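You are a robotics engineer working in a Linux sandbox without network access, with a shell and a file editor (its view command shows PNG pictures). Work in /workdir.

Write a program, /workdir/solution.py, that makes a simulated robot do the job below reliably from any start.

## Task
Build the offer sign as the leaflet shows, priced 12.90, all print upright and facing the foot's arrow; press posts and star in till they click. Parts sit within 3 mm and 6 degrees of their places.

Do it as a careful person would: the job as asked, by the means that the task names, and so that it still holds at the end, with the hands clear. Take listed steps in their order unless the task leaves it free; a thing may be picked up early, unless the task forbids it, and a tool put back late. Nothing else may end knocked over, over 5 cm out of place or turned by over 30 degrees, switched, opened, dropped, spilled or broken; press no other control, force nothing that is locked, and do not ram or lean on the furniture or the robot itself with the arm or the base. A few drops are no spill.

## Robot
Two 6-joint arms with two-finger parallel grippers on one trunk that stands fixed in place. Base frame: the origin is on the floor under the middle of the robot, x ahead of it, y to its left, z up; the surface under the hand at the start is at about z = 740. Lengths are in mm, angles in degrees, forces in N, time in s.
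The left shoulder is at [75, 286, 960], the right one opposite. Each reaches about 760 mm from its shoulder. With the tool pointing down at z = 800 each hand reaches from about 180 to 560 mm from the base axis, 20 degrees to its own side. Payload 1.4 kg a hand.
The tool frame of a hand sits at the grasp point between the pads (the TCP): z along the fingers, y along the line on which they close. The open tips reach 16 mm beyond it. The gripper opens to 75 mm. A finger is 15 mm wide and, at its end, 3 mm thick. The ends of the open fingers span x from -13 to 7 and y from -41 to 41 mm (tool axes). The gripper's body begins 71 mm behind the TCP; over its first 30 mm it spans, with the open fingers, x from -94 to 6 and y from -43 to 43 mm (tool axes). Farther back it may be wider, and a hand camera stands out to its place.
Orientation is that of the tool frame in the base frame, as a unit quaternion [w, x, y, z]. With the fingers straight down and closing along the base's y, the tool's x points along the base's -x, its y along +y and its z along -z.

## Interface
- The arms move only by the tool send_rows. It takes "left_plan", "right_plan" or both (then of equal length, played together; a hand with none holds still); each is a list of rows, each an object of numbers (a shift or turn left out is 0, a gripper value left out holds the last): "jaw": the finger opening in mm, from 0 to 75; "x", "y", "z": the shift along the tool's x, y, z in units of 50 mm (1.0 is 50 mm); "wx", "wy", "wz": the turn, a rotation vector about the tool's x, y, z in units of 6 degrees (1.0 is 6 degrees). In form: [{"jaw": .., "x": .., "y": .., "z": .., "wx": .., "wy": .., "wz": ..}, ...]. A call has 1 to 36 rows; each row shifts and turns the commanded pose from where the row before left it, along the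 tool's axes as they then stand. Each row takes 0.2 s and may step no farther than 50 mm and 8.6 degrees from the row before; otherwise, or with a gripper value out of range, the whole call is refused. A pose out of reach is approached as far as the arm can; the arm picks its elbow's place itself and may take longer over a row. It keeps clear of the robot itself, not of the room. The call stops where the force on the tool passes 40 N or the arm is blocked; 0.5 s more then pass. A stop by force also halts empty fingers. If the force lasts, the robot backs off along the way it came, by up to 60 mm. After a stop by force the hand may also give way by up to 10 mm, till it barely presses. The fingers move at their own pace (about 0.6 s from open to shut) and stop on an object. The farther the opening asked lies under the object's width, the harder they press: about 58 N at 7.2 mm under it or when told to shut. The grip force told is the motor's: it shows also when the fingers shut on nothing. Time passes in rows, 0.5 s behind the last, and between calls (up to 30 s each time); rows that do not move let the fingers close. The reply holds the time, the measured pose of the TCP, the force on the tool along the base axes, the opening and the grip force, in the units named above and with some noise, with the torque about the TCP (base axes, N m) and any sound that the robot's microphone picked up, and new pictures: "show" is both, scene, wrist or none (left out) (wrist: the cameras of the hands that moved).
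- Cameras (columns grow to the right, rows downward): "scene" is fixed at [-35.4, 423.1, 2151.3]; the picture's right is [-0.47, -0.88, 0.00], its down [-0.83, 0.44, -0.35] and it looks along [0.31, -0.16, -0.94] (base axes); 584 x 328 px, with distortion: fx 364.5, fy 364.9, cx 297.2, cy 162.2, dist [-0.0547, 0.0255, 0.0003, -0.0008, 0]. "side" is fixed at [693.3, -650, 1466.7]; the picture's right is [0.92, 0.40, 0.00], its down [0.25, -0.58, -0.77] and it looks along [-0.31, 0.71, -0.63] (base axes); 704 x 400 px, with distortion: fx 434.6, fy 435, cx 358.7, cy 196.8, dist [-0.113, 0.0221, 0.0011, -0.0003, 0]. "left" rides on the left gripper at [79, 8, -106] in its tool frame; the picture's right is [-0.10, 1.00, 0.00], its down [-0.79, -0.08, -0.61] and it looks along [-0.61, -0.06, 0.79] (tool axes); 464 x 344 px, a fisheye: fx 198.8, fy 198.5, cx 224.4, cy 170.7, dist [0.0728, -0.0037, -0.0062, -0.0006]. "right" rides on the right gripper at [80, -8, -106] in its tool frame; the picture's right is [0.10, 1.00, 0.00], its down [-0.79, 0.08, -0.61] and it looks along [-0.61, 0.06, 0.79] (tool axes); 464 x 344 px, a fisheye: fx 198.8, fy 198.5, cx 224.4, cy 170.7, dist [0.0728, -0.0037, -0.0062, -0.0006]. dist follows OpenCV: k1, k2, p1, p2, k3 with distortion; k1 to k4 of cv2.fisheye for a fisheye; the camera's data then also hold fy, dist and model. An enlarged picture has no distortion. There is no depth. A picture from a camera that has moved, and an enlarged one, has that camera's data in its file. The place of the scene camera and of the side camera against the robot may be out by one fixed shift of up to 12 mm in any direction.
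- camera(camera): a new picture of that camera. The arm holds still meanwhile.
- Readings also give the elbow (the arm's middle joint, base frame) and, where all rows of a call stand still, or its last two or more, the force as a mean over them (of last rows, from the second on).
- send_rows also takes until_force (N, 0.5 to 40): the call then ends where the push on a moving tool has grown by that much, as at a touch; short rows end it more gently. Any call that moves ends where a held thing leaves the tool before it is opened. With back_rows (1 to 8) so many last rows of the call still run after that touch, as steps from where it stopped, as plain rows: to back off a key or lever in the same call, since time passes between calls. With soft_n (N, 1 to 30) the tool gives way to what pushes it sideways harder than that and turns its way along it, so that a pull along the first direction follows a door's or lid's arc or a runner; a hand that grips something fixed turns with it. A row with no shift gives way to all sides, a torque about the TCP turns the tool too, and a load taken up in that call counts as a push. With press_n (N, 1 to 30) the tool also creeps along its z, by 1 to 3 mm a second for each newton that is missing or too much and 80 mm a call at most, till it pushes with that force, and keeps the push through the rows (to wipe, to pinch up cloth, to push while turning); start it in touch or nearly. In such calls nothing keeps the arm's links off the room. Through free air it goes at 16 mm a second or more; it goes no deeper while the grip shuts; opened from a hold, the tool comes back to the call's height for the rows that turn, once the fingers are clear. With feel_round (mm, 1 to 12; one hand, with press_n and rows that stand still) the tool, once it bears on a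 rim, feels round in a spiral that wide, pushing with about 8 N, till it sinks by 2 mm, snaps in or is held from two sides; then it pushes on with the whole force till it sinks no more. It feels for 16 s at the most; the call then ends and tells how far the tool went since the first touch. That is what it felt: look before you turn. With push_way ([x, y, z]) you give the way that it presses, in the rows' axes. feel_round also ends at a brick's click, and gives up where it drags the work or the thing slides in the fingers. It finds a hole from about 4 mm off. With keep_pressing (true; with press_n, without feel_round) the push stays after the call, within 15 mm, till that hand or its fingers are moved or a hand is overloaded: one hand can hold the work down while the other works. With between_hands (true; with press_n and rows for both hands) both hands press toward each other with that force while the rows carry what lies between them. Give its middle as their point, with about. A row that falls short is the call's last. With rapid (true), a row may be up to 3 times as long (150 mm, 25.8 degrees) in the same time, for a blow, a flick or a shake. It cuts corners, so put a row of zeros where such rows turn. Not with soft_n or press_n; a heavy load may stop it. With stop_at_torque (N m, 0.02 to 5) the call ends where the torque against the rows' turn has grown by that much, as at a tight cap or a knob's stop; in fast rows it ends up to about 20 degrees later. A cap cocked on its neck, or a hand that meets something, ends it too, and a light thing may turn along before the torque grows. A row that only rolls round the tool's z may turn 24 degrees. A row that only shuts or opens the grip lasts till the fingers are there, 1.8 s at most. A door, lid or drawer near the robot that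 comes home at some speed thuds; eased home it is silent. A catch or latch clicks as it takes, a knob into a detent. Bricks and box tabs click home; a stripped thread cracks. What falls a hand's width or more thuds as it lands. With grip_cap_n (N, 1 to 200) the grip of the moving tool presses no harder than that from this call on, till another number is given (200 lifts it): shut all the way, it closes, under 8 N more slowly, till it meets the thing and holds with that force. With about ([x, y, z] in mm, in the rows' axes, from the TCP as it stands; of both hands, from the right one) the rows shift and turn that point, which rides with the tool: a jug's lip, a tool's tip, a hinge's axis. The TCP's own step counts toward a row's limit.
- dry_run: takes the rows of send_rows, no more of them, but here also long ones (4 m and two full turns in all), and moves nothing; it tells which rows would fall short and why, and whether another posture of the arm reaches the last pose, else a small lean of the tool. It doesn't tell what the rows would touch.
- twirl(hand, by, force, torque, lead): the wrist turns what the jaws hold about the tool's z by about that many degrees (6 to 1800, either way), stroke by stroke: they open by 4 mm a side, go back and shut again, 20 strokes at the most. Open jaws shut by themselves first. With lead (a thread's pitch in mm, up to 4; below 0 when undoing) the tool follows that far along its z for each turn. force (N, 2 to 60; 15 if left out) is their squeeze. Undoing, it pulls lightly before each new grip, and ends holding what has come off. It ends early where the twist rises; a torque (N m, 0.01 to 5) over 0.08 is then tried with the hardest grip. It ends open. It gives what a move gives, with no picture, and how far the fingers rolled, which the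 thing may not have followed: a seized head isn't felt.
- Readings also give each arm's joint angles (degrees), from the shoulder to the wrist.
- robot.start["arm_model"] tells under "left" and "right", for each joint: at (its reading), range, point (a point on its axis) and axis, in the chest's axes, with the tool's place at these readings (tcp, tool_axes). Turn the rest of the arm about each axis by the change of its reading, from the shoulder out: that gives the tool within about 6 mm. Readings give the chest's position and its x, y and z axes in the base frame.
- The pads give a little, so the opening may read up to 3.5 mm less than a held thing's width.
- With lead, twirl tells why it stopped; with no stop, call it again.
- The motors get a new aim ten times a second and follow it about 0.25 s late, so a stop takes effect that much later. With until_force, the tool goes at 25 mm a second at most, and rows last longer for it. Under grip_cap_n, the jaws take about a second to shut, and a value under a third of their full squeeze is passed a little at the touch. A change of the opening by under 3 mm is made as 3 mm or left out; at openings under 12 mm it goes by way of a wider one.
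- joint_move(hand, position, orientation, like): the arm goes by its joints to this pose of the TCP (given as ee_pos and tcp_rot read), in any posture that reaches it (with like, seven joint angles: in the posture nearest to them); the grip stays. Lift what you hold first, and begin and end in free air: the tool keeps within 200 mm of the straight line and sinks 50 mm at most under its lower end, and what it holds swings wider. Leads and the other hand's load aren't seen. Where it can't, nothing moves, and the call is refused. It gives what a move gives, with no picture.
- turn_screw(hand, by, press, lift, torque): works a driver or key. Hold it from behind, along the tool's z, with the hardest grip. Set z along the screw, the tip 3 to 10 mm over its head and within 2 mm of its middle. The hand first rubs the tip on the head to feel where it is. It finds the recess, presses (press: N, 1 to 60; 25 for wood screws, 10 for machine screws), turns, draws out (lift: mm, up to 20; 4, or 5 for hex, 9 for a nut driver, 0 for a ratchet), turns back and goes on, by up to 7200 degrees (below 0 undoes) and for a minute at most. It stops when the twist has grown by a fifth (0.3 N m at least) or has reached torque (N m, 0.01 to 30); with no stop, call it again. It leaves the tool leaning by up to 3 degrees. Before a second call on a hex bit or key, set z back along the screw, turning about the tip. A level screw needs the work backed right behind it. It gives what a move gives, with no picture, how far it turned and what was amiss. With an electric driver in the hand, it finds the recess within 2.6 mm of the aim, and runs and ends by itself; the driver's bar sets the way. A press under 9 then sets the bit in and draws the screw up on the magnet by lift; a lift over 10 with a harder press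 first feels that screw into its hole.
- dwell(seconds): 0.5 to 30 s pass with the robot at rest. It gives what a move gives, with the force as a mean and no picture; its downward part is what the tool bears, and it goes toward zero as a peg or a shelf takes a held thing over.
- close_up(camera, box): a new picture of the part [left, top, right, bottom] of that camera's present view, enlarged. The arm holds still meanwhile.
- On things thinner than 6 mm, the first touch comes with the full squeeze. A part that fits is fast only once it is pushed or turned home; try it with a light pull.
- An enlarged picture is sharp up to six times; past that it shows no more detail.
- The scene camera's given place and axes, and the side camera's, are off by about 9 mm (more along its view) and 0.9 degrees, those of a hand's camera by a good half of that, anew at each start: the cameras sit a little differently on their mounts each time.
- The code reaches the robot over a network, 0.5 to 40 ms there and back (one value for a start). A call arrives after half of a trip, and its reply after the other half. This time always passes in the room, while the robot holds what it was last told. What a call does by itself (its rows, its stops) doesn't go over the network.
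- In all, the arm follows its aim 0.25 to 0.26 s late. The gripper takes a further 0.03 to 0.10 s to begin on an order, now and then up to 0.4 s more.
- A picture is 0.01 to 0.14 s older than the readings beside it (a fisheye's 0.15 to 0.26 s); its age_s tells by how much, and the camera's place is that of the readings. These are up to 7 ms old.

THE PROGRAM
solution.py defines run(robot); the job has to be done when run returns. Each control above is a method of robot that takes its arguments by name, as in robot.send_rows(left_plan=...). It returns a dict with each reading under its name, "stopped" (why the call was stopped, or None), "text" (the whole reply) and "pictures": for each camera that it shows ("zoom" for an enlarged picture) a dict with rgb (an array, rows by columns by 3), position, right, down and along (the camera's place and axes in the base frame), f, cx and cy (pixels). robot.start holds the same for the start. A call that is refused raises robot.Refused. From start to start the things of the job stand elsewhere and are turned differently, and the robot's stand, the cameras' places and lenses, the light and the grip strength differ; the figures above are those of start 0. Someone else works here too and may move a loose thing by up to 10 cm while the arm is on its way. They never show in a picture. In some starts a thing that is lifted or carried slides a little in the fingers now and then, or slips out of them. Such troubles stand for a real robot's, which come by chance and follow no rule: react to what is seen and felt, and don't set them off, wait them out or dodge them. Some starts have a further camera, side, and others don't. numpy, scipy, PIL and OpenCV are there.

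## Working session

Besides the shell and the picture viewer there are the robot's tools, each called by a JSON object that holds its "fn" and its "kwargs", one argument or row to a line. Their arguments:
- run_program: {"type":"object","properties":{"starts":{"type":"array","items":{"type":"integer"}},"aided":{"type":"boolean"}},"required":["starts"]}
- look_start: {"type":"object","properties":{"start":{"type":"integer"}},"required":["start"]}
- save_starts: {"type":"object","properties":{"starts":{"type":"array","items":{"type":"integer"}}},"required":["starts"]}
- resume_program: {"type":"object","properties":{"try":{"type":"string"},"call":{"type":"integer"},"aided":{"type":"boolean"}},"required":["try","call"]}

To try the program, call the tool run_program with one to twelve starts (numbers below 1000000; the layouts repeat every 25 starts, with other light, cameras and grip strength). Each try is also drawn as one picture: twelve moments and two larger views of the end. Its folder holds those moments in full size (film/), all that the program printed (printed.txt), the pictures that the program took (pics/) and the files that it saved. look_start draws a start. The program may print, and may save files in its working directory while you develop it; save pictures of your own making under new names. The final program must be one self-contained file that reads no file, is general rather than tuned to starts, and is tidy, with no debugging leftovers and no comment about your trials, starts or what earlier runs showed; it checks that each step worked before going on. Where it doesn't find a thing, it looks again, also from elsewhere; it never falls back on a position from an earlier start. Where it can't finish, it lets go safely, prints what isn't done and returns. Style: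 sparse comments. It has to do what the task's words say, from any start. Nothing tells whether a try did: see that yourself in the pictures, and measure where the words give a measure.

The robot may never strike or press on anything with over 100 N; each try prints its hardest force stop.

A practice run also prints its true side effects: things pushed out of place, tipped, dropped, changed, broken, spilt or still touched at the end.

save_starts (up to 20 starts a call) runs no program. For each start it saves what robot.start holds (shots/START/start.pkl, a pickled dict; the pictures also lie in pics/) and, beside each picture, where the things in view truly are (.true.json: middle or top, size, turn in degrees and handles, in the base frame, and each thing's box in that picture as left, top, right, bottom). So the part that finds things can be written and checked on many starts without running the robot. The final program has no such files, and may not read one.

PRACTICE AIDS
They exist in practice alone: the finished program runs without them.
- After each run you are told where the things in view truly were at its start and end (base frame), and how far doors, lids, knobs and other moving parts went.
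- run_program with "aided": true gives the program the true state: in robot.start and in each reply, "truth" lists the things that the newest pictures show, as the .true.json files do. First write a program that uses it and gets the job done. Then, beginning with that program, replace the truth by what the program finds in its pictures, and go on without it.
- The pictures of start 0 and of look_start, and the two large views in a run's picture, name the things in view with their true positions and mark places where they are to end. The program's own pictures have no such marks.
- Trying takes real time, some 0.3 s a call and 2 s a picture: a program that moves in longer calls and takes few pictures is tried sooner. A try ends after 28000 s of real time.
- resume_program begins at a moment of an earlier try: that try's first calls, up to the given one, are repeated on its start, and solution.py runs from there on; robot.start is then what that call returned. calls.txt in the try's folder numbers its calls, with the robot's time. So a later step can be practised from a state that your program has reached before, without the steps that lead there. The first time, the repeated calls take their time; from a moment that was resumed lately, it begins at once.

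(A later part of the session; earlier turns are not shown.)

```bash
cd /workdir && cat src/i_build.py
```

```text
# ---------------------------------------------------------------- the job

TRIES = 7
IN_HAND, SLIP = np.array([1.5, 0.25, 1.5, 0.3, 1.0, 0.3]), np.array([2.5, 0.1, 2.5, 0.1, 2, 0.1])


class Builder(Stock):
    def look(self, eyes, points, *subjects, guesses=(), doubt=None, least=0.25, tag=''):
        """Fits what these cameras see round the points, provided that each group of subjects is there.

        guesses: other places to try for the first subject; doubt: makes it less sure unless it has the least support at once."""
        jobs, thing = [(self.picture(eye, points), self.things) for eye in eyes], subjects[0][0]
        before = thing.local
        for tries, least in ((500, least), (2500, 0.25)):
            trials = []
            for k, thing.local in enumerate((before, *guesses)):
                fit = self.fit(jobs, tries)
                lost = [group[0] for group in subjects if fit.support(*group) < least or fit.weakest(*group) < 0.12]
                if not lost:
                    trials.append((fit.evidence(thing) - 0.3 * fit.state @ fit.state - 4 * (k > 0), fit, fit.state))
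                if not guesses: trace(fit, tag)
                fit.undo()
            if trials:
                _, fit, state = max(trials, key=lambda trial: trial[0])
                fit.move(state)
                if guesses: trace(fit, tag); log('    guesses', np.array([t[0] for t in trials]))
                return fit.accept()
            thing.local = before
            if guesses: trace(fit, tag + '_lost')
            for arm in eyes:
                self.belief.loosen(arm.hand, 2 * PLAY)
            if doubt:
                doubt()
        raise Trouble(f'the {lost[0].name} is not where it was')

    def shake(self, step, sigmas, keep=1.0):
        """Allows for a part's play between the pads."""
        grip = step.way.grip
        self.belief.loosen(step.part, in_axes(grip, sigmas), keep, apply(inv(step.part.local), PAD))

    def precarious(self, step):
        """Whether a part that is held has slid to the fingertips, or has swung round."""
        hold = inv(step.part.local)
        return not pinches(step.part.shape, hold @ shift(z=-3)) or norm(delta(step.way.grip, hold)[3:]) > 15

    def check_grip(self, step, eyes, points, *subjects, tag=''):
        """Looks how a part sits in the hand, as it may have slid."""
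        part, arm = step.part, step.way.arm
        if arm.opening < 2:
            raise Trouble(f'the {part.name} has slipped out')
        down = -arm.hand.pose[2, :3] * [1, 0, 1]
        slides = [slid * down for slid in range(8, 70, 8)] + [slid * EX for slid in (-24, -12, 12, 24) if slid * down[0] > -6]
        guesses = [M for M in (shift(*d) @ part.local for d in slides) if pinches(part.shape, inv(M) @ shift(z=6))]

        def doubt():
            guesses.extend([turn(y=swing, about=PAD) @ M for M in [part.local] + guesses[:8] for swing in (-30, -15, 15, 30)])
            self.shake(step, 2 * SLIP)

        self.shake(step, SLIP)
        self.look(eyes, np.r_[points, outline(part), outline(part) - 20 * EZ], [part], *subjects,
                  guesses=guesses, doubt=doubt, least=0.4, tag=tag)
        log('in hand', delta(inv(step.way.grip), part.local))

    def grasp(self, arm, thing, grip, width, sideways=False):
        """Shuts the hand on a thing, at a pose given in the thing's axes."""
        def goal(back=0):
            return backed(thing.pose @ grip, back, sideways)

        def doubt():
            self.belief.loosen(thing, 3 * (SEATED if thing.parent or thing in self.fallen else LOOSE))

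        if self.other(arm).held is not thing:
            self.park(self.other(arm))
        self.travel(arm, np.clip(arm.posture(clear_of(thing, goal(), 40, sideways)), LOW, HIGH), jaw=width + SPARE)
        self.belief.loosen(thing, WOBBLE * {NAME: 1, HEADER: 1, TILE: 1, STAR: 3}.get(thing.shape, 0))
        self.look([arm], around(apply(goal(), PAD), 110), self.family([f for f in thing.chain() if f in self.things][-1]), tag='near')
        self.glide(arm, goal(24), rest=3)
        self.look([arm], around(apply(goal(), PAD), 50), [thing], doubt=doubt, least=0.4, tag='close')
        self.settle(arm, goal(24), 2.5, PAD, 3)
        self.glide(arm, goal(), 6, free=False)
        if self.settle(arm, goal(), 1.2, PAD, 3) > 4:
            self.settle(arm, goal(), 3, PAD, 4)
        log('grasp miss', delta(goal(), arm.hand.pose))
        self.touched = thing
        arm.hold(3, jaw=0)
        log('shut', arm.opening, delta(goal(), arm.hand.pose))
        if not -2.7 < arm.opening - width < 3.5:
            raise Trouble(f'the {thing.name} is not between the fingers')

    def release(self, arm, thing, extra, sideways):
        """Opens the fingers and draws them off the thing that they are on."""
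        arm.weight = 0.0
        arm.relax()
        G = arm.hand.pose
        if arm.held.parent is arm.hand:
            arm.held.attach(None)
        arm.held = None
        arm.hold(3, jaw=min(arm.opening + extra, 75))
        self.settle(arm, G, 3, PAD, 2)
        goal = clear_of(thing, G, 30, sideways)
        self.glide(arm, goal, 8, free=False, rest=2)
        self.settle(arm, goal, 6, PAD, 3)

    def leave(self, arm, handle=None):
        """Lets go of a thing that lies on the table."""
        thing, pivot = arm.held, apply(inv(arm.held.local), PAD)
        try:
            self.release(arm, handle.thing if handle else thing, SPARE, bool(handle and handle.sideways))
        finally:
            if thing.parent is None:
                thing.local = laid(thing.shape, thing.pose)
                self.belief.loosen(thing, in_axes(inv(thing.pose), (5, 5, 0, 0, 0, 3)), 0, pivot)
        self.glide(arm, shift(z=40) @ arm.hand.pose, rest=3)
        self.look([arm], outline(*self.family(thing)), self.family(thing), tag='left')
        log(thing.name, 'at', planar(thing.pose), truths().get('sign foot', [{}])[0].get('centre'))

    def drag(self, arm, handle, path):
        """Slides the foot along a path."""
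        foot = self.foot
        self.grasp(arm, handle.thing, handle.grip, handle.width, handle.sideways)
        foot.attach(arm.hand)
        arm.held = foot
        for attempt in range(3):
            path = path if attempt == 0 else slide(planar(foot.pose), planar(path[-1]))
            q = arm.posture(path @ inv(foot.local))
            strains = np.array([sliding_strain(arm, *a) for a in zip(q, path, path[1:])])
            arm.bear(0.7 * strains[0], 4, 0)
            arm.play(q[1:], (1 + GIVE) * strains, 2)
            arm.relax()
            log('drag', planar(foot.pose), planar(path[-1]), 'tilt %.1f z %.1f' % (tilt_of(foot.pose), foot.pose[2, 3]), arm.force)
            if effort(planar(foot.pose), planar(path[-1])) < 8:
                break
        self.leave(arm, handle)

    def place_foot(self):
        """Slides the foot to where the steps that are left can be done."""
        foot = self.foot
        loose = [self.rail] * (self.rail.parent is None and self.rail not in self.fallen)
        things = self.without(*self.family(foot), *loose)
        for _ in range(7):
            holds = handles(self, foot, [post for post in self.posts if post in self.fast])
            outlook = Outlook(self, loose)
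            path = outlook.better_path(holds, things)
            log('foot goal', None if path is None else planar(path[-1]))
            if loose:
                self.clear_way(foot.pose[None] if path is None else path)
            if path is None:
                break
            arm, handle, count = best_stroke(self, path, holds, things + loose)
            if arm is None:
                raise Trouble('the foot is out of reach')
            log('stroke', arm.side, count, len(path), handle.thing.name, 'w%.2f' % handle.worth)
            self.drag(arm, handle, path[:count])
        outlook = Outlook(self, [])
        outlook.total(outlook.exact, foot.pose[None], np.zeros(1))

    def clear_way(self, path):
        """Lays the rail aside if it is in the way of the foot or of the work round it."""
        rail, step = self.rail, self.steps[-2]
        swept, last = ([Frame('foot', M, FOOT) for M in poses] for poses in (path[::-2], path[-1:]))
        distances = np.minimum(ground(swept, self.table, 99), ground(last, self.table, 99) - 20)
        sign = [Frame(f.name, path[-1] @ shift(z=-TABLE) @ f.pose, f.shape) for f in step.built]
        if ground_gaps(rail.pose, RAIL, distances) > 12 and all(step.takes(self, arm, sign)[0].max() >= min(
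                step.takes(self, arm, [])[0].max() - 2, 8) for arm in self.arms):
            return
        places = flats(np.array(list(itertools.product(range(220, 700, 20), range(-500, 560, 20), range(0, 360, 20)))))
        gap = ground_gaps(places, RAIL, np.minimum(distances - 5, ground(self.without(rail), self.table, 0)))
        places, gap = places[gap > 15], gap[gap > 15]
        options = []
        for arm in [arm for arm in self.arms if not arm.held]:
            taking, takes = step.takes(self, arm, self.without(rail))
            for k in np.argsort(-taking)[:3]:
                grip = step.kind.grips[k]
                q = arm.posture(np.stack([places @ grip, shift(z=40) @ places @ grip], axis=1))
                merit = taking[k] + ease(room(q).min(1)) + np.minimum(gap, 60) / 8 - 0.2 * slant(grip)
                merit -= np.abs(q[:, 0] - arm.posture(rail.pose @ takes[k])).sum(1) / 100
                for i in np.argsort(-merit)[:20]:
                    space = self.clearance(arm, q[i], 40, things=self.without(rail) + sign, alone=True).min()
                    options.append(Way(merit[i] + leeway(space / 2), arm, k, takes[k], grip, places[i], None, 0))
        way = max(options, key=lambda way: way.merit, default=None)
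        if way is None or not np.isfinite(way.merit):
            raise Trouble('there is no room to lay the rail aside')
        log('rail to', planar(way.seat), way.arm.side, way.merit)
        self.pick(step, way)
        self.travel(way.arm, way.arm.posture(shift(z=25) @ way.seat @ inv(rail.local)))
        self.check_grip(step, [way.arm], outline(rail), tag='aside')
        self.glide(way.arm, shift(z=-3) @ way.seat @ inv(rail.local), 6, free=False)
        self.leave(way.arm)

    def lose(self, part):
        part.attach(None)
        self.things = self.without(part)
        self.fallen.add(part)

    def pick(self, step, way):
        """Takes a part from where it is, be it from the other hand."""
        part, (_, arm, _, take, grip, *_) = step.part, way
        giver = self.other(arm)
        try:
            self.grasp(arm, part, take, width_in(grip, step.kind.size), step.sideways or way.seat is None)
        except Trouble:
            step.misses += 1
            if step.misses > 1 and giver.held is not part:
                self.lose(part)
            raise
        rise = 45 if room(arm.posture(shift(z=45) @ arm.hand.pose)) > 0 else step.rise
        top, off = part.pose[2, 3] + rise, delta(take, inv(part.pose) @ arm.hand.pose) * [1, 0, 1, 0, 1, 0]
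        step.way, part.parent, part.local, arm.held = way, arm.hand, inv(grip @ nudge(off)), part
        self.shake(step, IN_HAND, keep=0)
        if giver.held is part:
            arm.weight = step.kind.weight
            self.release(giver, part, SPARE, True)
            return self.check_grip(step, self.arms, outline(part), tag='passed')
        if step.entered:
            return
        arm.weight, upright = step.kind.weight, arm.hand.pose
        arm.bear(0, 2, 0)
        for _ in range(3):
            self.glide(arm, shift(z=rise) @ upright, 6, free=False, rest=3)
            log('lifted', arm.opening)
            self.check_grip(step, [arm], outline(part), tag='held')
            if part.pose[2, 3] > top - 9:
                return
            rise += top - part.pose[2, 3]
        raise Trouble(f'the {part.name} does not come up')

    def choose(self, step):
        offers = {arm: step.takes(self, arm, self.without(step.part)) for arm in self.arms if arm.held in (None, step.part)}
        way = step.best(self, self.foot.pose, offers, self.without(step.part, *self.family(self.foot)))
        if way:  # dev
            p = apply(way.grip, PAD)  # dev
            log("==", step.part.name, way.arm.side, 'm%.0f x%.0f z%.0f yaw%.0f p%.0f r%.0f s%.0f' % (way.merit, p[0], p[2], np.degrees(np.arctan2(-way.grip[0, 1], way.grip[1, 1])), np.degrees(np.arccos(-way.grip[2, 2])), norm(delta(way.take, way.grip)[3:]), way.short), way.corner)
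        return way

    def host(self, step):
        """What a part goes into, and its seat in that thing's axes."""
        host = self.cassette if step.kind is TILE_KIND else self.rail if step.kind is STAR_KIND else self.foot
        return host, inv(self.seats.get(host, np.eye(4))) @ step.way.seat

    def mouth(self, step):
        """The part's pose as its end is level with the mouth that it enters."""
        host, seat = self.host(step)
        return host.pose @ seat @ shift(z=step.depth)

    def over(self, step, height, aside=1.0, lean=1.0, twist=0.0, x=0.0):
        """The hand's pose that holds the part over its mouth."""
        swing = shift(x) @ turn(z=twist, about=step.corner())
        return self.mouth(step) @ swing @ leaned(step.kind, step.way.corner, height, aside, lean) @ inv(step.part.local)

    def tip(self, step):
        """How far the leading corner is beyond the two walls that it is to meet, and how deep in the mouth."""
        signs = step.way.corner
        return (apply(inv(self.mouth(step)) @ step.part.pose, step.corner()) - step.corner()) * np.r_[signs + (signs == 0), -1]

    def depth(self, step):
        return -delta(self.mouth(step), step.part.pose)[2]

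    def watch(self, step):
        """Brings the other hand's camera to bear on the mouth; tells the cameras that see it and the points to look at."""
        arm, watcher = step.way.arm, self.other(step.way.arm)
        half = np.maximum(step.part.shape.boxes[0][1] * [1, 1, 0], 18) + 12
        points = apply(self.mouth(step), half * np.array(list(itertools.product((-1, 1), repeat=3))))
        last = self.over(step, step.way.short - step.depth, 0, 0)
        busy = arm.posture(np.array([last, backed(last, 60, step.sideways), self.over(step, 0)]))
        side = arm.hand.pose[:3, 1] * [1, 1, 0]
        return [arm] + [watcher] * self.face(watcher, points, [side + 0.55 * EZ, -side + 0.55 * EZ], busy), points

    def hover(self, step, eyes, points, height, tolerance):
        """Brings the part's leading corner to a place over the mouth, by sight."""
        arm, part = step.way.arm, step.part
        for _ in range(3):
            tip = apply(part.local, step.corner())
            self.glide(arm, self.over(step, height), 5, free=False)
            self.settle(arm, self.over(step, height), tolerance / 2, tip, 5)
            arm.hold(2)
            before = self.tip(step)  # dev
            self.look(eyes, np.r_[points, around(apply(arm.hand.pose, tip), 10)], [part],
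                      doubt=lambda: self.shake(step, 2 * SLIP), least=0.4, tag='mouth')
            off = apply(arm.hand.pose, tip) - apply(self.over(step, height), tip)
            log('hover', height, 'seen', self.tip(step) - before, 'at', self.tip(step), 'hand', delta(inv(step.way.grip), part.local))
            if norm(off[:2]) < tolerance:
                break

    def guide(self, step, *stages):
        """Leads the part through stages: rows, height, share of the way aside and of the lean, twist, pull to each wall, push down."""
        arm, M = step.way.arm, self.mouth(step)
        rows = np.concatenate([np.linspace(a[1:], b[1:], b[0] + 1)[1:] for a, b in zip(stages, stages[1:])])
        G = np.array([self.over(step, *row[:4]) for row in rows])
        q, tip = arm.posture(G), spread(G @ step.part.local, step.corner()[None] * rows[-1, 2])[:, 0]
        forces = np.c_[rows[:, 4:6] * step.way.corner, -rows[:, 6]] @ M[:3, :3].T
        arm.play(q, arm.strain(forces, tip, q=q))
        log('  guide', *['%g' % v for v in stages[-1][1:]], self.tip(step), delta(M, step.part.pose)[3:])
        return self.tip(step)

    def enter(self, step):
        """Sets the leading corner into the mouth, draws it to the walls and stands the part up; tells if it went in."""
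        above = (0, 6, 1, 1, 0, 0, 0, 0)
        if not step.kind.lean[1]:
            tip = self.guide(step, above, (6, -5, 1, 1, 0, 0, 0, 0), (5, -5, 0, 1, 0, 0.8, 0, 0), (8, -8, 0, 0, 0, 0.8, 0, 1))
            return self.depth(step) > 4.5 and np.abs(tip[:2]).max() < 5
        stage, pull = (2, -3, 1, 1, 0, 0, 0, 1.5), np.array([1.0, 1.0])
        tip = self.guide(step, above, (6, -3, 1, 1, 0, 0, 0, 0), stage)
        for _ in range(3):
            if tip[2] < -3 or tip[:2].max() > 4 or np.any(tip[:2] + step.kind.aside < (-8 if step.sideways else -4)):
                return False
            lightly, firmly = (5, -2, 0, 1, 0, *pull, step.push), (3, -6, 0, 1, 0, *pull, 2)
            tip, stage = self.guide(step, stage, lightly, firmly), firmly
            if tip[2] > 3:
                break
            pull += 0.8 * (tip[:2] < 0)
        if np.abs(tip[:2]).max() > 4.5:
            return False
        tip = self.guide(step, stage, (8, -7, 0, 0, 0, 0.8, 0.8, 2.5))
        for twist in (2, -2):
            if tip[2] < 5:
                tip = self.guide(step, *[(4, -8, 0, 0, t, 0.6, 0.6, 2) for t in (0, twist, 0)])
        return tip[2] > 5 and np.abs(tip[:2]).max() < 5

    def insert(self, step):
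        """Carries the part to its mouth and starts it in; tells the cameras that watch, or none if it needs a new grip."""
        arm, (x, height) = step.way.arm, step.lane[0]
        self.travel(arm, np.clip(arm.posture(self.over(step, height, x=x)), LOW - 2, HIGH + 2))
        eyes, points = self.watch(step)
        for attempt in range(4):
            self.check_grip(step, eyes, points, self.family(self.foot), tag='hover')
            if self.precarious(step):
                return []
            if len(step.lane) > 1:
                for x, height in step.lane[attempt > 0:]:
                    self.glide(arm, self.over(step, height, x=x), 5, free=False)
                    self.settle(arm, self.over(step, height, x=x), 2, tries=3)
                self.hover(step, eyes, points, height - 4, 2)
            self.hover(step, eyes, points, 6, 1.5)
            if self.enter(step):
                return eyes
            if self.tip(step)[:2].max() > 2:  # it rode up over a wall
                step.push = min(step.push + 0.7, 2.4)
            arm.relax()
            self.glide(arm, shift(z=20) @ arm.hand.pose, 5, free=False, rest=3)
        raise Trouble(f'the {step.part.name} does not go in')

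    def lower(self, step):
        """Takes the part down as far as the hand can, and presses it till it clicks if it is to."""
        arm, part, short = step.way.arm, step.part, step.way.short
        start, end = -self.depth(step), short - step.depth
        self.guide(step, (0, start, 0, 0, 0, 0, 0, 1), (3 + int(abs(end - start) / 6), end, 0, 0, 0, 0, 0, 0.5),
                   (3, end, 0, 0, 0, 0, 0, 0 if short else 3))
        for force in (8, 13, 17, 20, 23, 26) if step.kind.clicks else ():
            most = arm.strength(arm.q, part.pose[:3, 3])
            strain = arm.strain(-min(force, most) * EZ, part.pose[:3, 3])
            if part in self.fast or most < force - 2 or arm.stand_gap(arm.q + strain)[0] < -5:
                break
            arm.bear(strain, 3, 2)
            step.pressed += force == 23
            log('press', force, strain, part in self.fast, 'most %.0f' % most)
        if step.pressed > 1 and part not in self.fast:
            self.tug(step)

    def tug(self, step):
        """Tries with a light pull whether a part is fast that was not heard to click."""
        arm = step.way.arm
        arm.relax()
        before = self.depth(step)
        arm.bear(arm.strain(6 * EZ, step.part.pose[:3, 3]), 3, 3)
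        log('tug', before, self.depth(step))
        if self.depth(step) > before - 4:
            self.fast.add(step.part)
        arm.bear(arm.strain(-3 * EZ, step.part.pose[:3, 3]), 4, 2)

    def let_go(self, step):
        part, (host, _) = step.part, self.host(step)
        step.entered, step.allowed = True, np.all(step.seats == step.way.seat, axis=(1, 2))
        self.seats[part] = step.way.seat
        try:
            self.release(step.way.arm, part, 12, step.sideways)
        finally:
            if part.parent is None:
                part.attach(host)
                self.belief.loosen(part, SEATED, keep=0)

    def seated(self, step, eyes):
        """Looks whether a part that was let go has come down on its seat."""
        part, (_, seat) = step.part, self.host(step)
        guesses = [seat @ shift(z=z) for z in np.arange(delta(seat, part.local)[2], 2, -5)] * (part not in self.fast)
        part.local = seat
        self.belief.loosen(part, SEATED / 8 if part in self.fast else SEATED + [0, 0, 0.7, 0, 0, 0] + WOBBLE * (part.shape is TILE), keep=0)
        self.look(eyes, outline(part), [part], guesses=guesses, doubt=lambda: self.belief.loosen(part, 4 * SEATED), tag='seated')
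        off = delta(self.foot.pose @ step.way.seat, part.pose)
        log('seated', off, delta(seat, part.local))
        return part in self.fast if step.kind.clicks else min(off[2], delta(seat, part.local)[2] + 1) < 2.5 and norm(off[3:]) < 5.5
```

```bash
cd /workdir && cp solution.py v/solution_052.py && cp -r src src_052
```

```text
(no output)
```

{"fn": "run_program", "kwargs": {
  "starts": [13,14,15,16,17,18,19,20,21,22,23,24],
  "aided": false
}}

```text
start 13: the program ran to its end; ended at 1619 s after 858 calls; force stops 0; side effects: none; picture: runs/052_start13/film.png
truly, at the start (base frame, mm): sign foot middle [397.0, 151.0, 757.0], turned 97.0 degrees; name slat middle [518.0, 458.0, 769.0], turned -81.0 degrees; header slat middle [573.0, 467.0, 769.0], turned -81.0 degrees; price cassette middle [349.0, 459.0, 778.0], turned -121.0 degrees; figure nine tile middle [465.0, -74.0, 780.0], turned -103.0 degrees; figure one tile middle [435.0, -210.0, 780.0], turned -103.0 degrees; figure zero tile middle [528.0, -87.0, 780.0], turned -103.0 degrees; figure two tile middle [512.0, -156.0, 780.0], turned -103.0 degrees; top rail middle [537.0, 154.0, 749.0], turned -72.0 degrees; sign post middle [688.0, -214.0, 846.0], turned -87.0 degrees; sign post middle [684.0, -134.0, 846.0], turned -87.0 degrees; sale star middle [464.0, 449.0, 788.0], turned -81.0 degrees; figure five tile middle [450.0, -142.0, 780.0], turned -103.0 degrees; tile block middle [481.0, -149.0, 751.0], turned -103.0 degrees; figure seven tile middle [497.0, -224.0, 780.0], turned -103.0 degrees; slat block middle [518.0, 458.0, 750.0], turned -81.0 degrees
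truly, at the end (base frame, mm): sign foot middle [392.0, 92.0, 757.0], turned 158.0 degrees; name slat middle [393.0, 92.0, 795.0], turned 158.0 degrees; header slat middle [393.0, 92.0, 913.0], turned 158.0 degrees; price cassette middle [393.0, 92.0, 854.0], turned 158.0 degrees; figure nine tile middle [371.0, 101.0, 856.0], turned 157.0 degrees; figure one tile middle [454.0, 66.0, 856.0], turned 158.0 degrees; figure zero tile middle [331.0, 117.0, 856.0], turned 158.0 degrees; figure two tile middle [416.0, 82.0, 856.0], turned 158.0 degrees; top rail middle [392.0, 92.0, 945.0], turned -22.0 degrees; sign post middle [294.0, 132.0, 851.0], turned -22.0 degrees; sign post middle [491.0, 52.0, 851.0], turned -22.0 degrees; sale star middle [392.0, 92.0, 983.0], turned 158.0 degrees
The sign is built.

start 14: the program ran to its end; ended at 1119 s after 617 calls; force stops 0; side effects: none; picture: runs/052_start14/film.png
truly, at the start (base frame, mm): sign foot middle [496.0, 90.0, 757.0], turned 2.0 degrees; name slat middle [437.0, 437.0, 769.0], turned -67.0 degrees; header slat middle [487.0, 458.0, 769.0], turned -67.0 degrees; price cassette middle [254.0, 402.0, 778.0], turned -95.0 degrees; figure nine tile middle [336.0, -175.0, 780.0], turned -93.0 degrees; figure one tile middle [328.0, -315.0, 780.0], turned -93.0 degrees; figure zero tile middle [400.0, -179.0, 780.0], turned -93.0 degrees; figure two tile middle [396.0, -249.0, 780.0], turned -93.0 degrees; top rail middle [284.0, 13.0, 749.0], turned 105.0 degrees; sign post middle [506.0, -305.0, 846.0], turned -82.0 degrees; sign post middle [494.0, -226.0, 846.0], turned -82.0 degrees; sale star middle [387.0, 415.0, 788.0], turned -67.0 degrees; figure five tile middle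 [332.0, -245.0, 780.0], turned -93.0 degrees; tile block middle [364.0, -247.0, 751.0], turned -93.0 degrees; figure seven tile middle [391.0, -319.0, 780.0], turned -93.0 degrees; post block middle [500.0, -265.0, 757.0], turned -82.0 degrees
truly, at the end (base frame, mm): sign foot middle [354.0, 80.0, 757.0], turned -106.0 degrees; name slat middle [354.0, 80.0, 795.0], turned -106.0 degrees; header slat middle [354.0, 79.0, 913.0], turned -106.0 degrees; price cassette middle [354.0, 81.0, 854.0], turned -106.0 degrees; figure nine tile middle [347.0, 58.0, 856.0], turned -106.0 degrees; figure one tile middle [372.0, 145.0, 856.0], turned -106.0 degrees; figure zero tile middle [336.0, 17.0, 856.0], turned -106.0 degrees; figure two tile middle [361.0, 104.0, 856.0], turned -106.0 degrees; top rail middle [353.0, 79.0, 945.0], turned -106.0 degrees; sign post middle [383.0, 182.0, 851.0], turned 74.0 degrees; sign post middle [325.0, -22.0, 851.0], turned -106.0 degrees; sale star middle [353.0, 79.0, 983.0], turned -106.0 degrees; end cap middle [299.0, -632.0, 751.0], turned -178.0 degrees
The sign is built.

start 15: the program ran to its end; ended at 1175 s after 663 calls; force stops 0; side effects: none; picture: runs/052_start15/film.png
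truly, at the start (base frame, mm): sign foot middle [496.0, -71.0, 757.0], turned 18.0 degrees; name slat middle [526.0, 313.0, 769.0], turned -88.0 degrees; header slat middle [581.0, 314.0, 769.0], turned -88.0 degrees; price cassette middle [347.0, 303.0, 778.0], turned -94.0 degrees; figure nine tile middle [342.0, -280.0, 780.0], turned -74.0 degrees; figure one tile middle [381.0, -415.0, 780.0], turned -74.0 degrees; figure zero tile middle [403.0, -263.0, 780.0], turned -74.0 degrees; figure two tile middle [423.0, -330.0, 780.0], turned -74.0 degrees; top rail middle [500.0, 139.0, 749.0], turned -6.0 degrees; sign post middle [596.0, -441.0, 846.0], turned -89.0 degrees; sign post middle [594.0, -361.0, 846.0], turned -89.0 degrees; sale star middle [471.0, 311.0, 788.0], turned -88.0 degrees; figure five tile middle [361.0, -348.0, 780.0], turned -74.0 degrees; tile block middle [392.0, -339.0, 751.0], turned -74.0 degrees; figure seven tile middle [442.0, -397.0, 780.0], turned -74.0 degrees; slat block middle [526.0, 313.0, 750.0], turned -88.0 degrees
truly, at the end (base frame, mm): sign foot middle [427.0, 2.0, 757.0], turned -37.0 degrees; name slat middle [427.0, 2.0, 795.0], turned -37.0 degrees; header slat middle [427.0, 2.0, 913.0], turned -37.0 degrees; price cassette middle [426.0, 2.0, 854.0], turned -37.0 degrees; figure nine tile middle [446.0, -13.0, 856.0], turned -38.0 degrees; figure zero tile middle [479.0, -39.0, 856.0], turned -37.0 degrees; figure two tile middle [407.0, 16.0, 856.0], turned -37.0 degrees; top rail middle [426.0, 2.0, 945.0], turned -37.0 degrees; sign post middle [343.0, 66.0, 851.0], turned -37.0 degrees; sign post middle [511.0, -62.0, 851.0], turned -38.0 degrees; sale star middle [426.0, 2.0, 983.0], turned -37.0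 degrees
The sign is built.

start 16: the program ran to its end; ended at 1322 s after 668 calls; force stops 0; side effects: none; picture: runs/052_start16/film.png
truly, at the start (base frame, mm): sign foot middle [551.0, 130.0, 757.0], turned 0.0 degrees; name slat middle [606.0, 352.0, 769.0], turned -90.0 degrees; header slat middle [661.0, 351.0, 769.0], turned -90.0 degrees; price cassette middle [472.0, 335.0, 778.0], turned -75.0 degrees; figure nine tile middle [390.0, -143.0, 780.0], turned -90.0 degrees; figure one tile middle [390.0, -283.0, 780.0], turned -90.0 degrees; figure zero tile middle [454.0, -143.0, 780.0], turned -90.0 degrees; figure two tile middle [454.0, -213.0, 780.0], turned -90.0 degrees; top rail middle [358.0, 99.0, 749.0], turned 108.0 degrees; sign post middle [582.0, -397.0, 846.0], turned -127.0 degrees; sign post middle [630.0, -333.0, 846.0], turned -127.0 degrees; sale star middle [551.0, 352.0, 788.0], turned -90.0 degrees; figure five tile middle [390.0, -213.0, 780.0], turned -90.0 degrees; tile block middle [422.0, -213.0, 751.0], turned -90.0 degrees; figure seven tile middle [454.0, -283.0, 780.0], turned -90.0 degrees; slat block middle [606.0, 352.0, 750.0], turned -90.0 degrees
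truly, at the end (base frame, mm): sign foot middle [446.0, -11.0, 757.0], turned 153.0 degrees; name slat middle [445.0, -11.0, 795.0], turned 153.0 degrees; header slat middle [659.0, 351.0, 769.0], turned -91.0 degrees; price cassette middle [445.0, -11.0, 854.0], turned 153.0 degrees; figure nine tile middle [424.0, -1.0, 856.0], turned 153.0 degrees; figure one tile middle [505.0, -41.0, 856.0], turned 153.0 degrees; figure zero tile middle [386.0, 19.0, 856.0], turned 153.0 degrees; figure two tile middle [467.0, -22.0, 856.0], turned 153.0 degrees; top rail middle [483.0, 547.0, 749.0], turned -179.0 degrees; sign post middle [351.0, 37.0, 851.0], turned 153.0 degrees; sign post middle [540.0, -58.0, 851.0], turned 153.0 degrees; sale star middle [549.0, 352.0, 788.0], turned -91.0 degrees
Had to stop: no hand can take up the header slat
Not done: header slat, top rail, star

start 17: the program ran to its end; ended at 1151 s after 615 calls; force stops 0; side effects: none; picture: runs/052_start17/film.png
truly, at the start (base frame, mm): sign foot middle [503.0, 149.0, 757.0], turned 170.0 degrees; name slat middle [498.0, 397.0, 769.0], turned -80.0 degrees; header slat middle [553.0, 407.0, 769.0], turned -80.0 degrees; price cassette middle [283.0, 411.0, 778.0], turned -86.0 degrees; figure nine tile middle [301.0, -155.0, 780.0], turned -74.0 degrees; figure one tile middle [340.0, -290.0, 780.0], turned -74.0 degrees; figure zero tile middle [362.0, -137.0, 780.0], turned -74.0 degrees; figure two tile middle [382.0, -204.0, 780.0], turned -74.0 degrees; top rail middle [580.0, -40.0, 749.0], turned -169.0 degrees; sign post middle [578.0, -341.0, 846.0], turned -77.0 degrees; sign post middle [560.0, -264.0, 846.0], turned -77.0 degrees; sale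 star middle [444.0, 388.0, 788.0], turned -80.0 degrees; figure five tile middle [320.0, -223.0, 780.0], turned -74.0 degrees; tile block middle [351.0, -213.0, 751.0], turned -74.0 degrees; figure seven tile middle [402.0, -272.0, 780.0], turned -74.0 degrees; slat block middle [498.0, 397.0, 750.0], turned -80.0 degrees
truly, at the end (base frame, mm): sign foot middle [386.0, 31.0, 757.0], turned 160.0 degrees; name slat middle [385.0, 31.0, 795.0], turned 160.0 degrees; header slat middle [385.0, 31.0, 913.0], turned 160.0 degrees; price cassette middle [386.0, 30.0, 854.0], turned 160.0 degrees; figure nine tile middle [363.0, 37.0, 856.0], turned 160.0 degrees; figure one tile middle [449.0, 7.0, 856.0], turned 160.0 degrees; figure zero tile middle [323.0, 53.0, 856.0], turned 160.0 degrees; figure two tile middle [408.0, 22.0, 856.0], turned 160.0 degrees; top rail middle [385.0, 32.0, 945.0], turned 160.0 degrees; sign post middle [485.0, -6.0, 851.0], turned -20.0 degrees; sign post middle [286.0, 67.0, 851.0], turned -20.0 degrees; sale star middle [385.0, 32.0, 983.0], turned 160.0 degrees
The sign is built.

start 18: the program ran to its end; ended at 1438 s after 766 calls; force stops 0; side effects: none; picture: runs/052_start18/film.png
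truly, at the start (base frame, mm): sign foot middle [442.0, 45.0, 757.0], turned 41.0 degrees; name slat middle [491.0, 377.0, 769.0], turned -91.0 degrees; header slat middle [546.0, 376.0, 769.0], turned -91.0 degrees; price cassette middle [361.0, 287.0, 778.0], turned -104.0 degrees; figure nine tile middle [440.0, -181.0, 780.0], turned -87.0 degrees; figure one tile middle [446.0, -321.0, 780.0], turned -87.0 degrees; figure zero tile middle [504.0, -178.0, 780.0], turned -87.0 degrees; figure two tile middle [507.0, -248.0, 780.0], turned -87.0 degrees; top rail middle [637.0, 210.0, 749.0], turned -91.0 degrees; sign post middle [727.0, -282.0, 846.0], turned -53.0 degrees; sign post middle [678.0, -219.0, 846.0], turned -53.0 degrees; sale star middle [436.0, 378.0, 788.0], turned -91.0 degrees; end cap middle [399.0, -632.0, 751.0], turned -178.0 degrees; slat block middle [491.0, 377.0, 750.0], turned -91.0 degrees; end cap middle [459.0, -632.0, 751.0], turned -178.0 degrees; figure five tile middle [443.0, -251.0, 780.0], turned -87.0 degrees
truly, at the end (base frame, mm): sign foot middle [422.0, 1.0, 757.0], turned 146.0 degrees; name slat middle [421.0, 1.0, 795.0], turned 146.0 degrees; header slat middle [421.0, 1.0, 913.0], turned 146.0 degrees; price cassette middle [422.0, 0.0, 854.0], turned 146.0 degrees; figure nine tile middle [402.0, 13.0, 856.0], turned 146.0 degrees; figure one tile middle [477.0, -37.0, 856.0], turned 146.0 degrees; figure zero tile middle [368.0, 37.0, 856.0], turned 146.0 degrees; figure two tile middle [442.0, -13.0, 856.0], turned 145.0 degrees; top rail middle [422.0, 2.0, 945.0], turned -34.0 degrees; sign post middle [334.0, 61.0, 851.0], turned -34.0 degrees; sign post middle [509.0, -59.0, 851.0], turned -34.0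 degrees; sale star middle [422.0, 2.0, 983.0], turned 146.0 degrees
The sign is built.

start 19: the program ran to its end; ended at 1266 s after 725 calls; force stops 0; side effects: none; picture: runs/052_start19/film.png
truly, at the start (base frame, mm): sign foot middle [683.0, 18.0, 757.0], turned 1.0 degrees; name slat middle [494.0, 349.0, 769.0], turned -94.0 degrees; header slat middle [549.0, 345.0, 769.0], turned -94.0 degrees; price cassette middle [349.0, 419.0, 778.0], turned -93.0 degrees; figure nine tile middle [433.0, -135.0, 780.0], turned -119.0 degrees; figure one tile middle [365.0, -258.0, 780.0], turned -119.0 degrees; figure zero tile middle [489.0, -166.0, 780.0], turned -119.0 degrees; figure two tile middle [455.0, -227.0, 780.0], turned -119.0 degrees; top rail middle [447.0, 84.0, 749.0], turned -118.0 degrees; sign post middle [669.0, -328.0, 846.0], turned -102.0 degrees; sign post middle [685.0, -250.0, 846.0], turned -102.0 degrees; sale star middle [439.0, 353.0, 788.0], turned -94.0 degrees; figure seven tile middle [422.0, -288.0, 780.0], turned -119.0 degrees; end cap middle [399.0, -632.0, 751.0], turned -178.0 degrees; end cap middle [459.0, -632.0, 751.0], turned -178.0 degrees; figure five tile middle [399.0, -196.0, 780.0], turned -119.0 degrees
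truly, at the end (base frame, mm): sign foot middle [441.0, -25.0, 757.0], turned 149.0 degrees; name slat middle [441.0, -24.0, 795.0], turned 149.0 degrees; header slat middle [441.0, -25.0, 913.0], turned 149.0 degrees; price cassette middle [441.0, -25.0, 854.0], turned 149.0 degrees; figure nine tile middle [421.0, -13.0, 856.0], turned 149.0 degrees; figure one tile middle [498.0, -59.0, 856.0], turned 149.0 degrees; figure zero tile middle [384.0, 9.0, 856.0], turned 149.0 degrees; figure two tile middle [462.0, -38.0, 856.0], turned 149.0 degrees; top rail middle [441.0, -25.0, 945.0], turned 149.0 degrees; sign post middle [532.0, -79.0, 851.0], turned -31.0 degrees; sign post middle [350.0, 30.0, 851.0], turned -31.0 degrees; sale star middle [441.0, -25.0, 983.0], turned 149.0 degrees
The sign is built.

start 20: the program ran to its end; ended at 1204 s after 678 calls; force stops 0; side effects: none; picture: runs/052_start20/film.png
truly, at the start (base frame, mm): sign foot middle [624.0, -78.0, 757.0], turned 177.0 degrees; name slat middle [385.0, 441.0, 769.0], turned -88.0 degrees; header slat middle [440.0, 443.0, 769.0], turned -88.0 degrees; price cassette middle [236.0, 340.0, 778.0], turned -90.0 degrees; figure nine tile middle [293.0, -116.0, 780.0], turned -101.0 degrees; figure one tile middle [267.0, -253.0, 780.0], turned -101.0 degrees; figure zero tile middle [356.0, -128.0, 780.0], turned -101.0 degrees; figure two tile middle [343.0, -197.0, 780.0], turned -101.0 degrees; top rail middle [409.0, 117.0, 749.0], turned 117.0 degrees; sign post middle [581.0, -297.0, 846.0], turned -82.0 degrees; sign post middle [570.0, -218.0, 846.0], turned -82.0 degrees; sale star middle [330.0, 439.0, 788.0], turned -88.0 degrees; figure seven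 tile middle [329.0, -265.0, 780.0], turned -101.0 degrees; figure five tile middle [280.0, -184.0, 780.0], turned -101.0 degrees; tile block middle [311.0, -191.0, 751.0], turned -101.0 degrees; post block middle [576.0, -257.0, 757.0], turned -82.0 degrees
truly, at the end (base frame, mm): sign foot middle [400.0, 31.0, 757.0], turned 150.0 degrees; name slat middle [399.0, 31.0, 795.0], turned 150.0 degrees; header slat middle [399.0, 31.0, 913.0], turned 150.0 degrees; price cassette middle [400.0, 30.0, 854.0], turned 150.0 degrees; figure nine tile middle [379.0, 42.0, 856.0], turned 149.0 degrees; figure one tile middle [457.0, -3.0, 856.0], turned 150.0 degrees; figure zero tile middle [343.0, 64.0, 856.0], turned 150.0 degrees; figure two tile middle [420.0, 18.0, 856.0], turned 150.0 degrees; top rail middle [399.0, 32.0, 945.0], turned 150.0 degrees; sign post middle [491.0, -23.0, 851.0], turned -31.0 degrees; sign post middle [308.0, 84.0, 851.0], turned -30.0 degrees; sale star middle [399.0, 32.0, 983.0], turned 150.0 degrees
The sign is built.

start 21: the program ran to its end; ended at 1133 s after 635 calls; force stops 0; side effects: none; picture: runs/052_start21/film.png
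truly, at the start (base frame, mm): sign foot middle [646.0, -44.0, 757.0], turned 177.0 degrees; name slat middle [494.0, 377.0, 769.0], turned -115.0 degrees; header slat middle [544.0, 353.0, 769.0], turned -115.0 degrees; price cassette middle [326.0, 404.0, 778.0], turned -86.0 degrees; figure nine tile middle [424.0, -149.0, 780.0], turned -100.0 degrees; figure one tile middle [401.0, -287.0, 780.0], turned -100.0 degrees; figure zero tile middle [487.0, -160.0, 780.0], turned -100.0 degrees; figure two tile middle [476.0, -229.0, 780.0], turned -100.0 degrees; top rail middle [303.0, -66.0, 749.0], turned -86.0 degrees; sign post middle [632.0, -292.0, 846.0], turned -127.0 degrees; sign post middle [680.0, -228.0, 846.0], turned -127.0 degrees; sale star middle [444.0, 400.0, 788.0], turned -115.0 degrees; end cap middle [349.0, -632.0, 751.0], turned -178.0 degrees; end cap middle [409.0, -632.0, 751.0], turned -178.0 degrees; figure seven tile middle [464.0, -298.0, 780.0], turned -100.0 degrees; figure five tile middle [413.0, -218.0, 780.0], turned -100.0 degrees
truly, at the end (base frame, mm): sign foot middle [412.0, 50.0, 757.0], turned 150.0 degrees; name slat middle [411.0, 50.0, 795.0], turned 150.0 degrees; header slat middle [411.0, 50.0, 913.0], turned 150.0 degrees; price cassette middle [412.0, 50.0, 854.0], turned 150.0 degrees; figure nine tile middle [391.0, 62.0, 856.0], turned 150.0 degrees; figure one tile middle [470.0, 16.0, 856.0], turned 150.0 degrees; figure zero tile middle [354.0, 83.0, 856.0], turned 150.0 degrees; figure two tile middle [433.0, 37.0, 856.0], turned 150.0 degrees; top rail middle [411.0, 51.0, 945.0], turned -30.0 degrees; sign post middle [503.0, -3.0, 851.0], turned 150.0 degrees; sign post middle [320.0, 103.0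, 851.0], turned -29.0 degrees; sale star middle [411.0, 51.0, 983.0], turned 150.0 degrees
The sign is built.

start 22: the program ran to its end; ended at 1226 s after 683 calls; force stops 0; side effects: none; picture: runs/052_start22/film.png
truly, at the start (base frame, mm): sign foot middle [501.0, 8.0, 757.0], turned -55.0 degrees; name slat middle [468.0, 366.0, 769.0], turned -90.0 degrees; header slat middle [523.0, 366.0, 769.0], turned -90.0 degrees; price cassette middle [328.0, 352.0, 778.0], turned -92.0 degrees; figure nine tile middle [352.0, -203.0, 780.0], turned -73.0 degrees; figure one tile middle [394.0, -337.0, 780.0], turned -73.0 degrees; figure zero tile middle [413.0, -184.0, 780.0], turned -73.0 degrees; figure two tile middle [434.0, -251.0, 780.0], turned -73.0 degrees; top rail middle [336.0, 92.0, 749.0], turned -101.0 degrees; sign post middle [635.0, -358.0, 846.0], turned -74.0 degrees; sign post middle [613.0, -281.0, 846.0], turned -74.0 degrees; sale star middle [413.0, 366.0, 788.0], turned -90.0 degrees; slat block middle [468.0, 366.0, 750.0], turned -90.0 degrees; end cap middle [349.0, -682.0, 751.0], turned -178.0 degrees; figure five tile middle [373.0, -270.0, 780.0], turned -73.0 degrees; figure seven tile middle [455.0, -318.0, 780.0], turned -73.0 degrees
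truly, at the end (base frame, mm): sign foot middle [384.0, 25.0, 757.0], turned -15.0 degrees; name slat middle [384.0, 25.0, 795.0], turned -15.0 degrees; header slat middle [385.0, 25.0, 913.0], turned -15.0 degrees; price cassette middle [383.0, 24.0, 854.0], turned -15.0 degrees; figure nine tile middle [407.0, 18.0, 856.0], turned -15.0 degrees; figure one tile middle [320.0, 42.0, 856.0], turned -15.0 degrees; figure zero tile middle [447.0, 6.0, 856.0], turned -15.0 degrees; figure two tile middle [360.0, 31.0, 856.0], turned -15.0 degrees; top rail middle [384.0, 26.0, 945.0], turned 165.0 degrees; sign post middle [282.0, 53.0, 851.0], turned -15.0 degrees; sign post middle [486.0, -3.0, 851.0], turned -15.0 degrees; sale star middle [384.0, 26.0, 983.0], turned -14.0 degrees
The sign is built.

start 23: the program ran to its end; ended at 1175 s after 653 calls; force stops 0; side effects: none; picture: runs/052_start23/film.png
truly, at the start (base frame, mm): sign foot middle [516.0, -21.0, 757.0], turned 107.0 degrees; name slat middle [481.0, 364.0, 769.0], turned -104.0 degrees; header slat middle [535.0, 350.0, 769.0], turned -104.0 degrees; price cassette middle [285.0, 273.0, 778.0], turned -100.0 degrees; figure nine tile middle [250.0, -163.0, 780.0], turned -85.0 degrees; figure one tile middle [262.0, -302.0, 780.0], turned -85.0 degrees; figure zero tile middle [313.0, -157.0, 780.0], turned -85.0 degrees; figure two tile middle [320.0, -227.0, 780.0], turned -85.0 degrees; top rail middle [326.0, -2.0, 749.0], turned 49.0 degrees; sign post middle [543.0, -341.0, 846.0], turned -125.0 degrees; sign post middle [588.0, -275.0, 846.0], turned -125.0 degrees; sale star middle [428.0, 377.0, 788.0], turned -104.0 degrees; figure five tile middle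 [256.0, -232.0, 780.0], turned -85.0 degrees; figure seven tile middle [326.0, -296.0, 780.0], turned -85.0 degrees; tile block middle [288.0, -229.0, 751.0], turned -85.0 degrees; post block middle [565.0, -308.0, 757.0], turned -125.0 degrees
truly, at the end (base frame, mm): sign foot middle [374.0, 19.0, 757.0], turned 128.0 degrees; name slat middle [374.0, 19.0, 795.0], turned 128.0 degrees; header slat middle [374.0, 19.0, 913.0], turned 128.0 degrees; price cassette middle [374.0, 18.0, 854.0], turned 128.0 degrees; figure nine tile middle [359.0, 37.0, 856.0], turned 128.0 degrees; figure one tile middle [415.0, -34.0, 856.0], turned 128.0 degrees; figure zero tile middle [334.0, 70.0, 856.0], turned 128.0 degrees; figure two tile middle [389.0, -1.0, 856.0], turned 128.0 degrees; top rail middle [373.0, 19.0, 945.0], turned 128.0 degrees; sign post middle [439.0, -65.0, 851.0], turned -52.0 degrees; sign post middle [309.0, 102.0, 851.0], turned -52.0 degrees; sale star middle [373.0, 19.0, 983.0], turned 128.0 degrees; figure five tile middle [256.0, -232.0, 780.0], turned -85.0 degrees; figure seven tile middle [326.0, -296.0, 780.0], turned -85.0 degrees; end cap middle [299.0, -632.0, 751.0], turned -178.0 degrees
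The sign is built.

start 24: the program ran to its end; ended at 1193 s after 677 calls; force stops 0; side effects: none; picture: runs/052_start24/film.png
truly, at the start (base frame, mm): sign foot middle [599.0, -90.0, 757.0], turned 74.0 degrees; name slat middle [481.0, 240.0, 769.0], turned -60.0 degrees; header slat middle [529.0, 267.0, 769.0], turned -60.0 degrees; price cassette middle [233.0, 302.0, 778.0], turned -87.0 degrees; figure nine tile middle [318.0, -158.0, 780.0], turned -95.0 degrees; figure one tile middle [307.0, -297.0, 780.0], turned -95.0 degrees; figure zero tile middle [382.0, -163.0, 780.0], turned -95.0 degrees; figure two tile middle [376.0, -233.0, 780.0], turned -95.0 degrees; top rail middle [241.0, -154.0, 749.0], turned 93.0 degrees; sign post middle [501.0, -384.0, 846.0], turned -114.0 degrees; sign post middle [534.0, -311.0, 846.0], turned -114.0 degrees; sale star middle [433.0, 213.0, 788.0], turned -60.0 degrees; figure five tile middle [312.0, -228.0, 780.0], turned -95.0 degrees; figure seven tile middle [370.0, -303.0, 780.0], turned -95.0 degrees; tile block middle [344.0, -230.0, 751.0], turned -95.0 degrees; post block middle [518.0, -347.0, 757.0], turned -114.0 degrees
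truly, at the end (base frame, mm): sign foot middle [378.0, 23.0, 757.0], turned -20.0 degrees; name slat middle [378.0, 23.0, 795.0], turned -19.0 degrees; header slat middle [378.0, 23.0, 913.0], turned -19.0 degrees; price cassette middle [378.0, 24.0, 854.0], turned -19.0 degrees; figure nine tile middle [401.0, 16.0, 856.0], turned -19.0 degrees; figure one tile middle [315.0, 46.0, 856.0], turned -20.0 degrees; figure zero tile middle [441.0, 1.0, 856.0], turned -19.0 degrees; figure two tile middle [356.0, 32.0, 856.0], turned -20.0 degrees; top rail middle [378.0, 24.0, 945.0], turned 160.0 degrees; sign post middle [278.0, 58.0, 851.0], turned -19.0 degrees; sign post middle [478.0, -13.0, 851.0], turned 160.0 degrees; sale star middle [378.0, 24.0, 983.0], turned -18.0 degrees
The sign is built.
```

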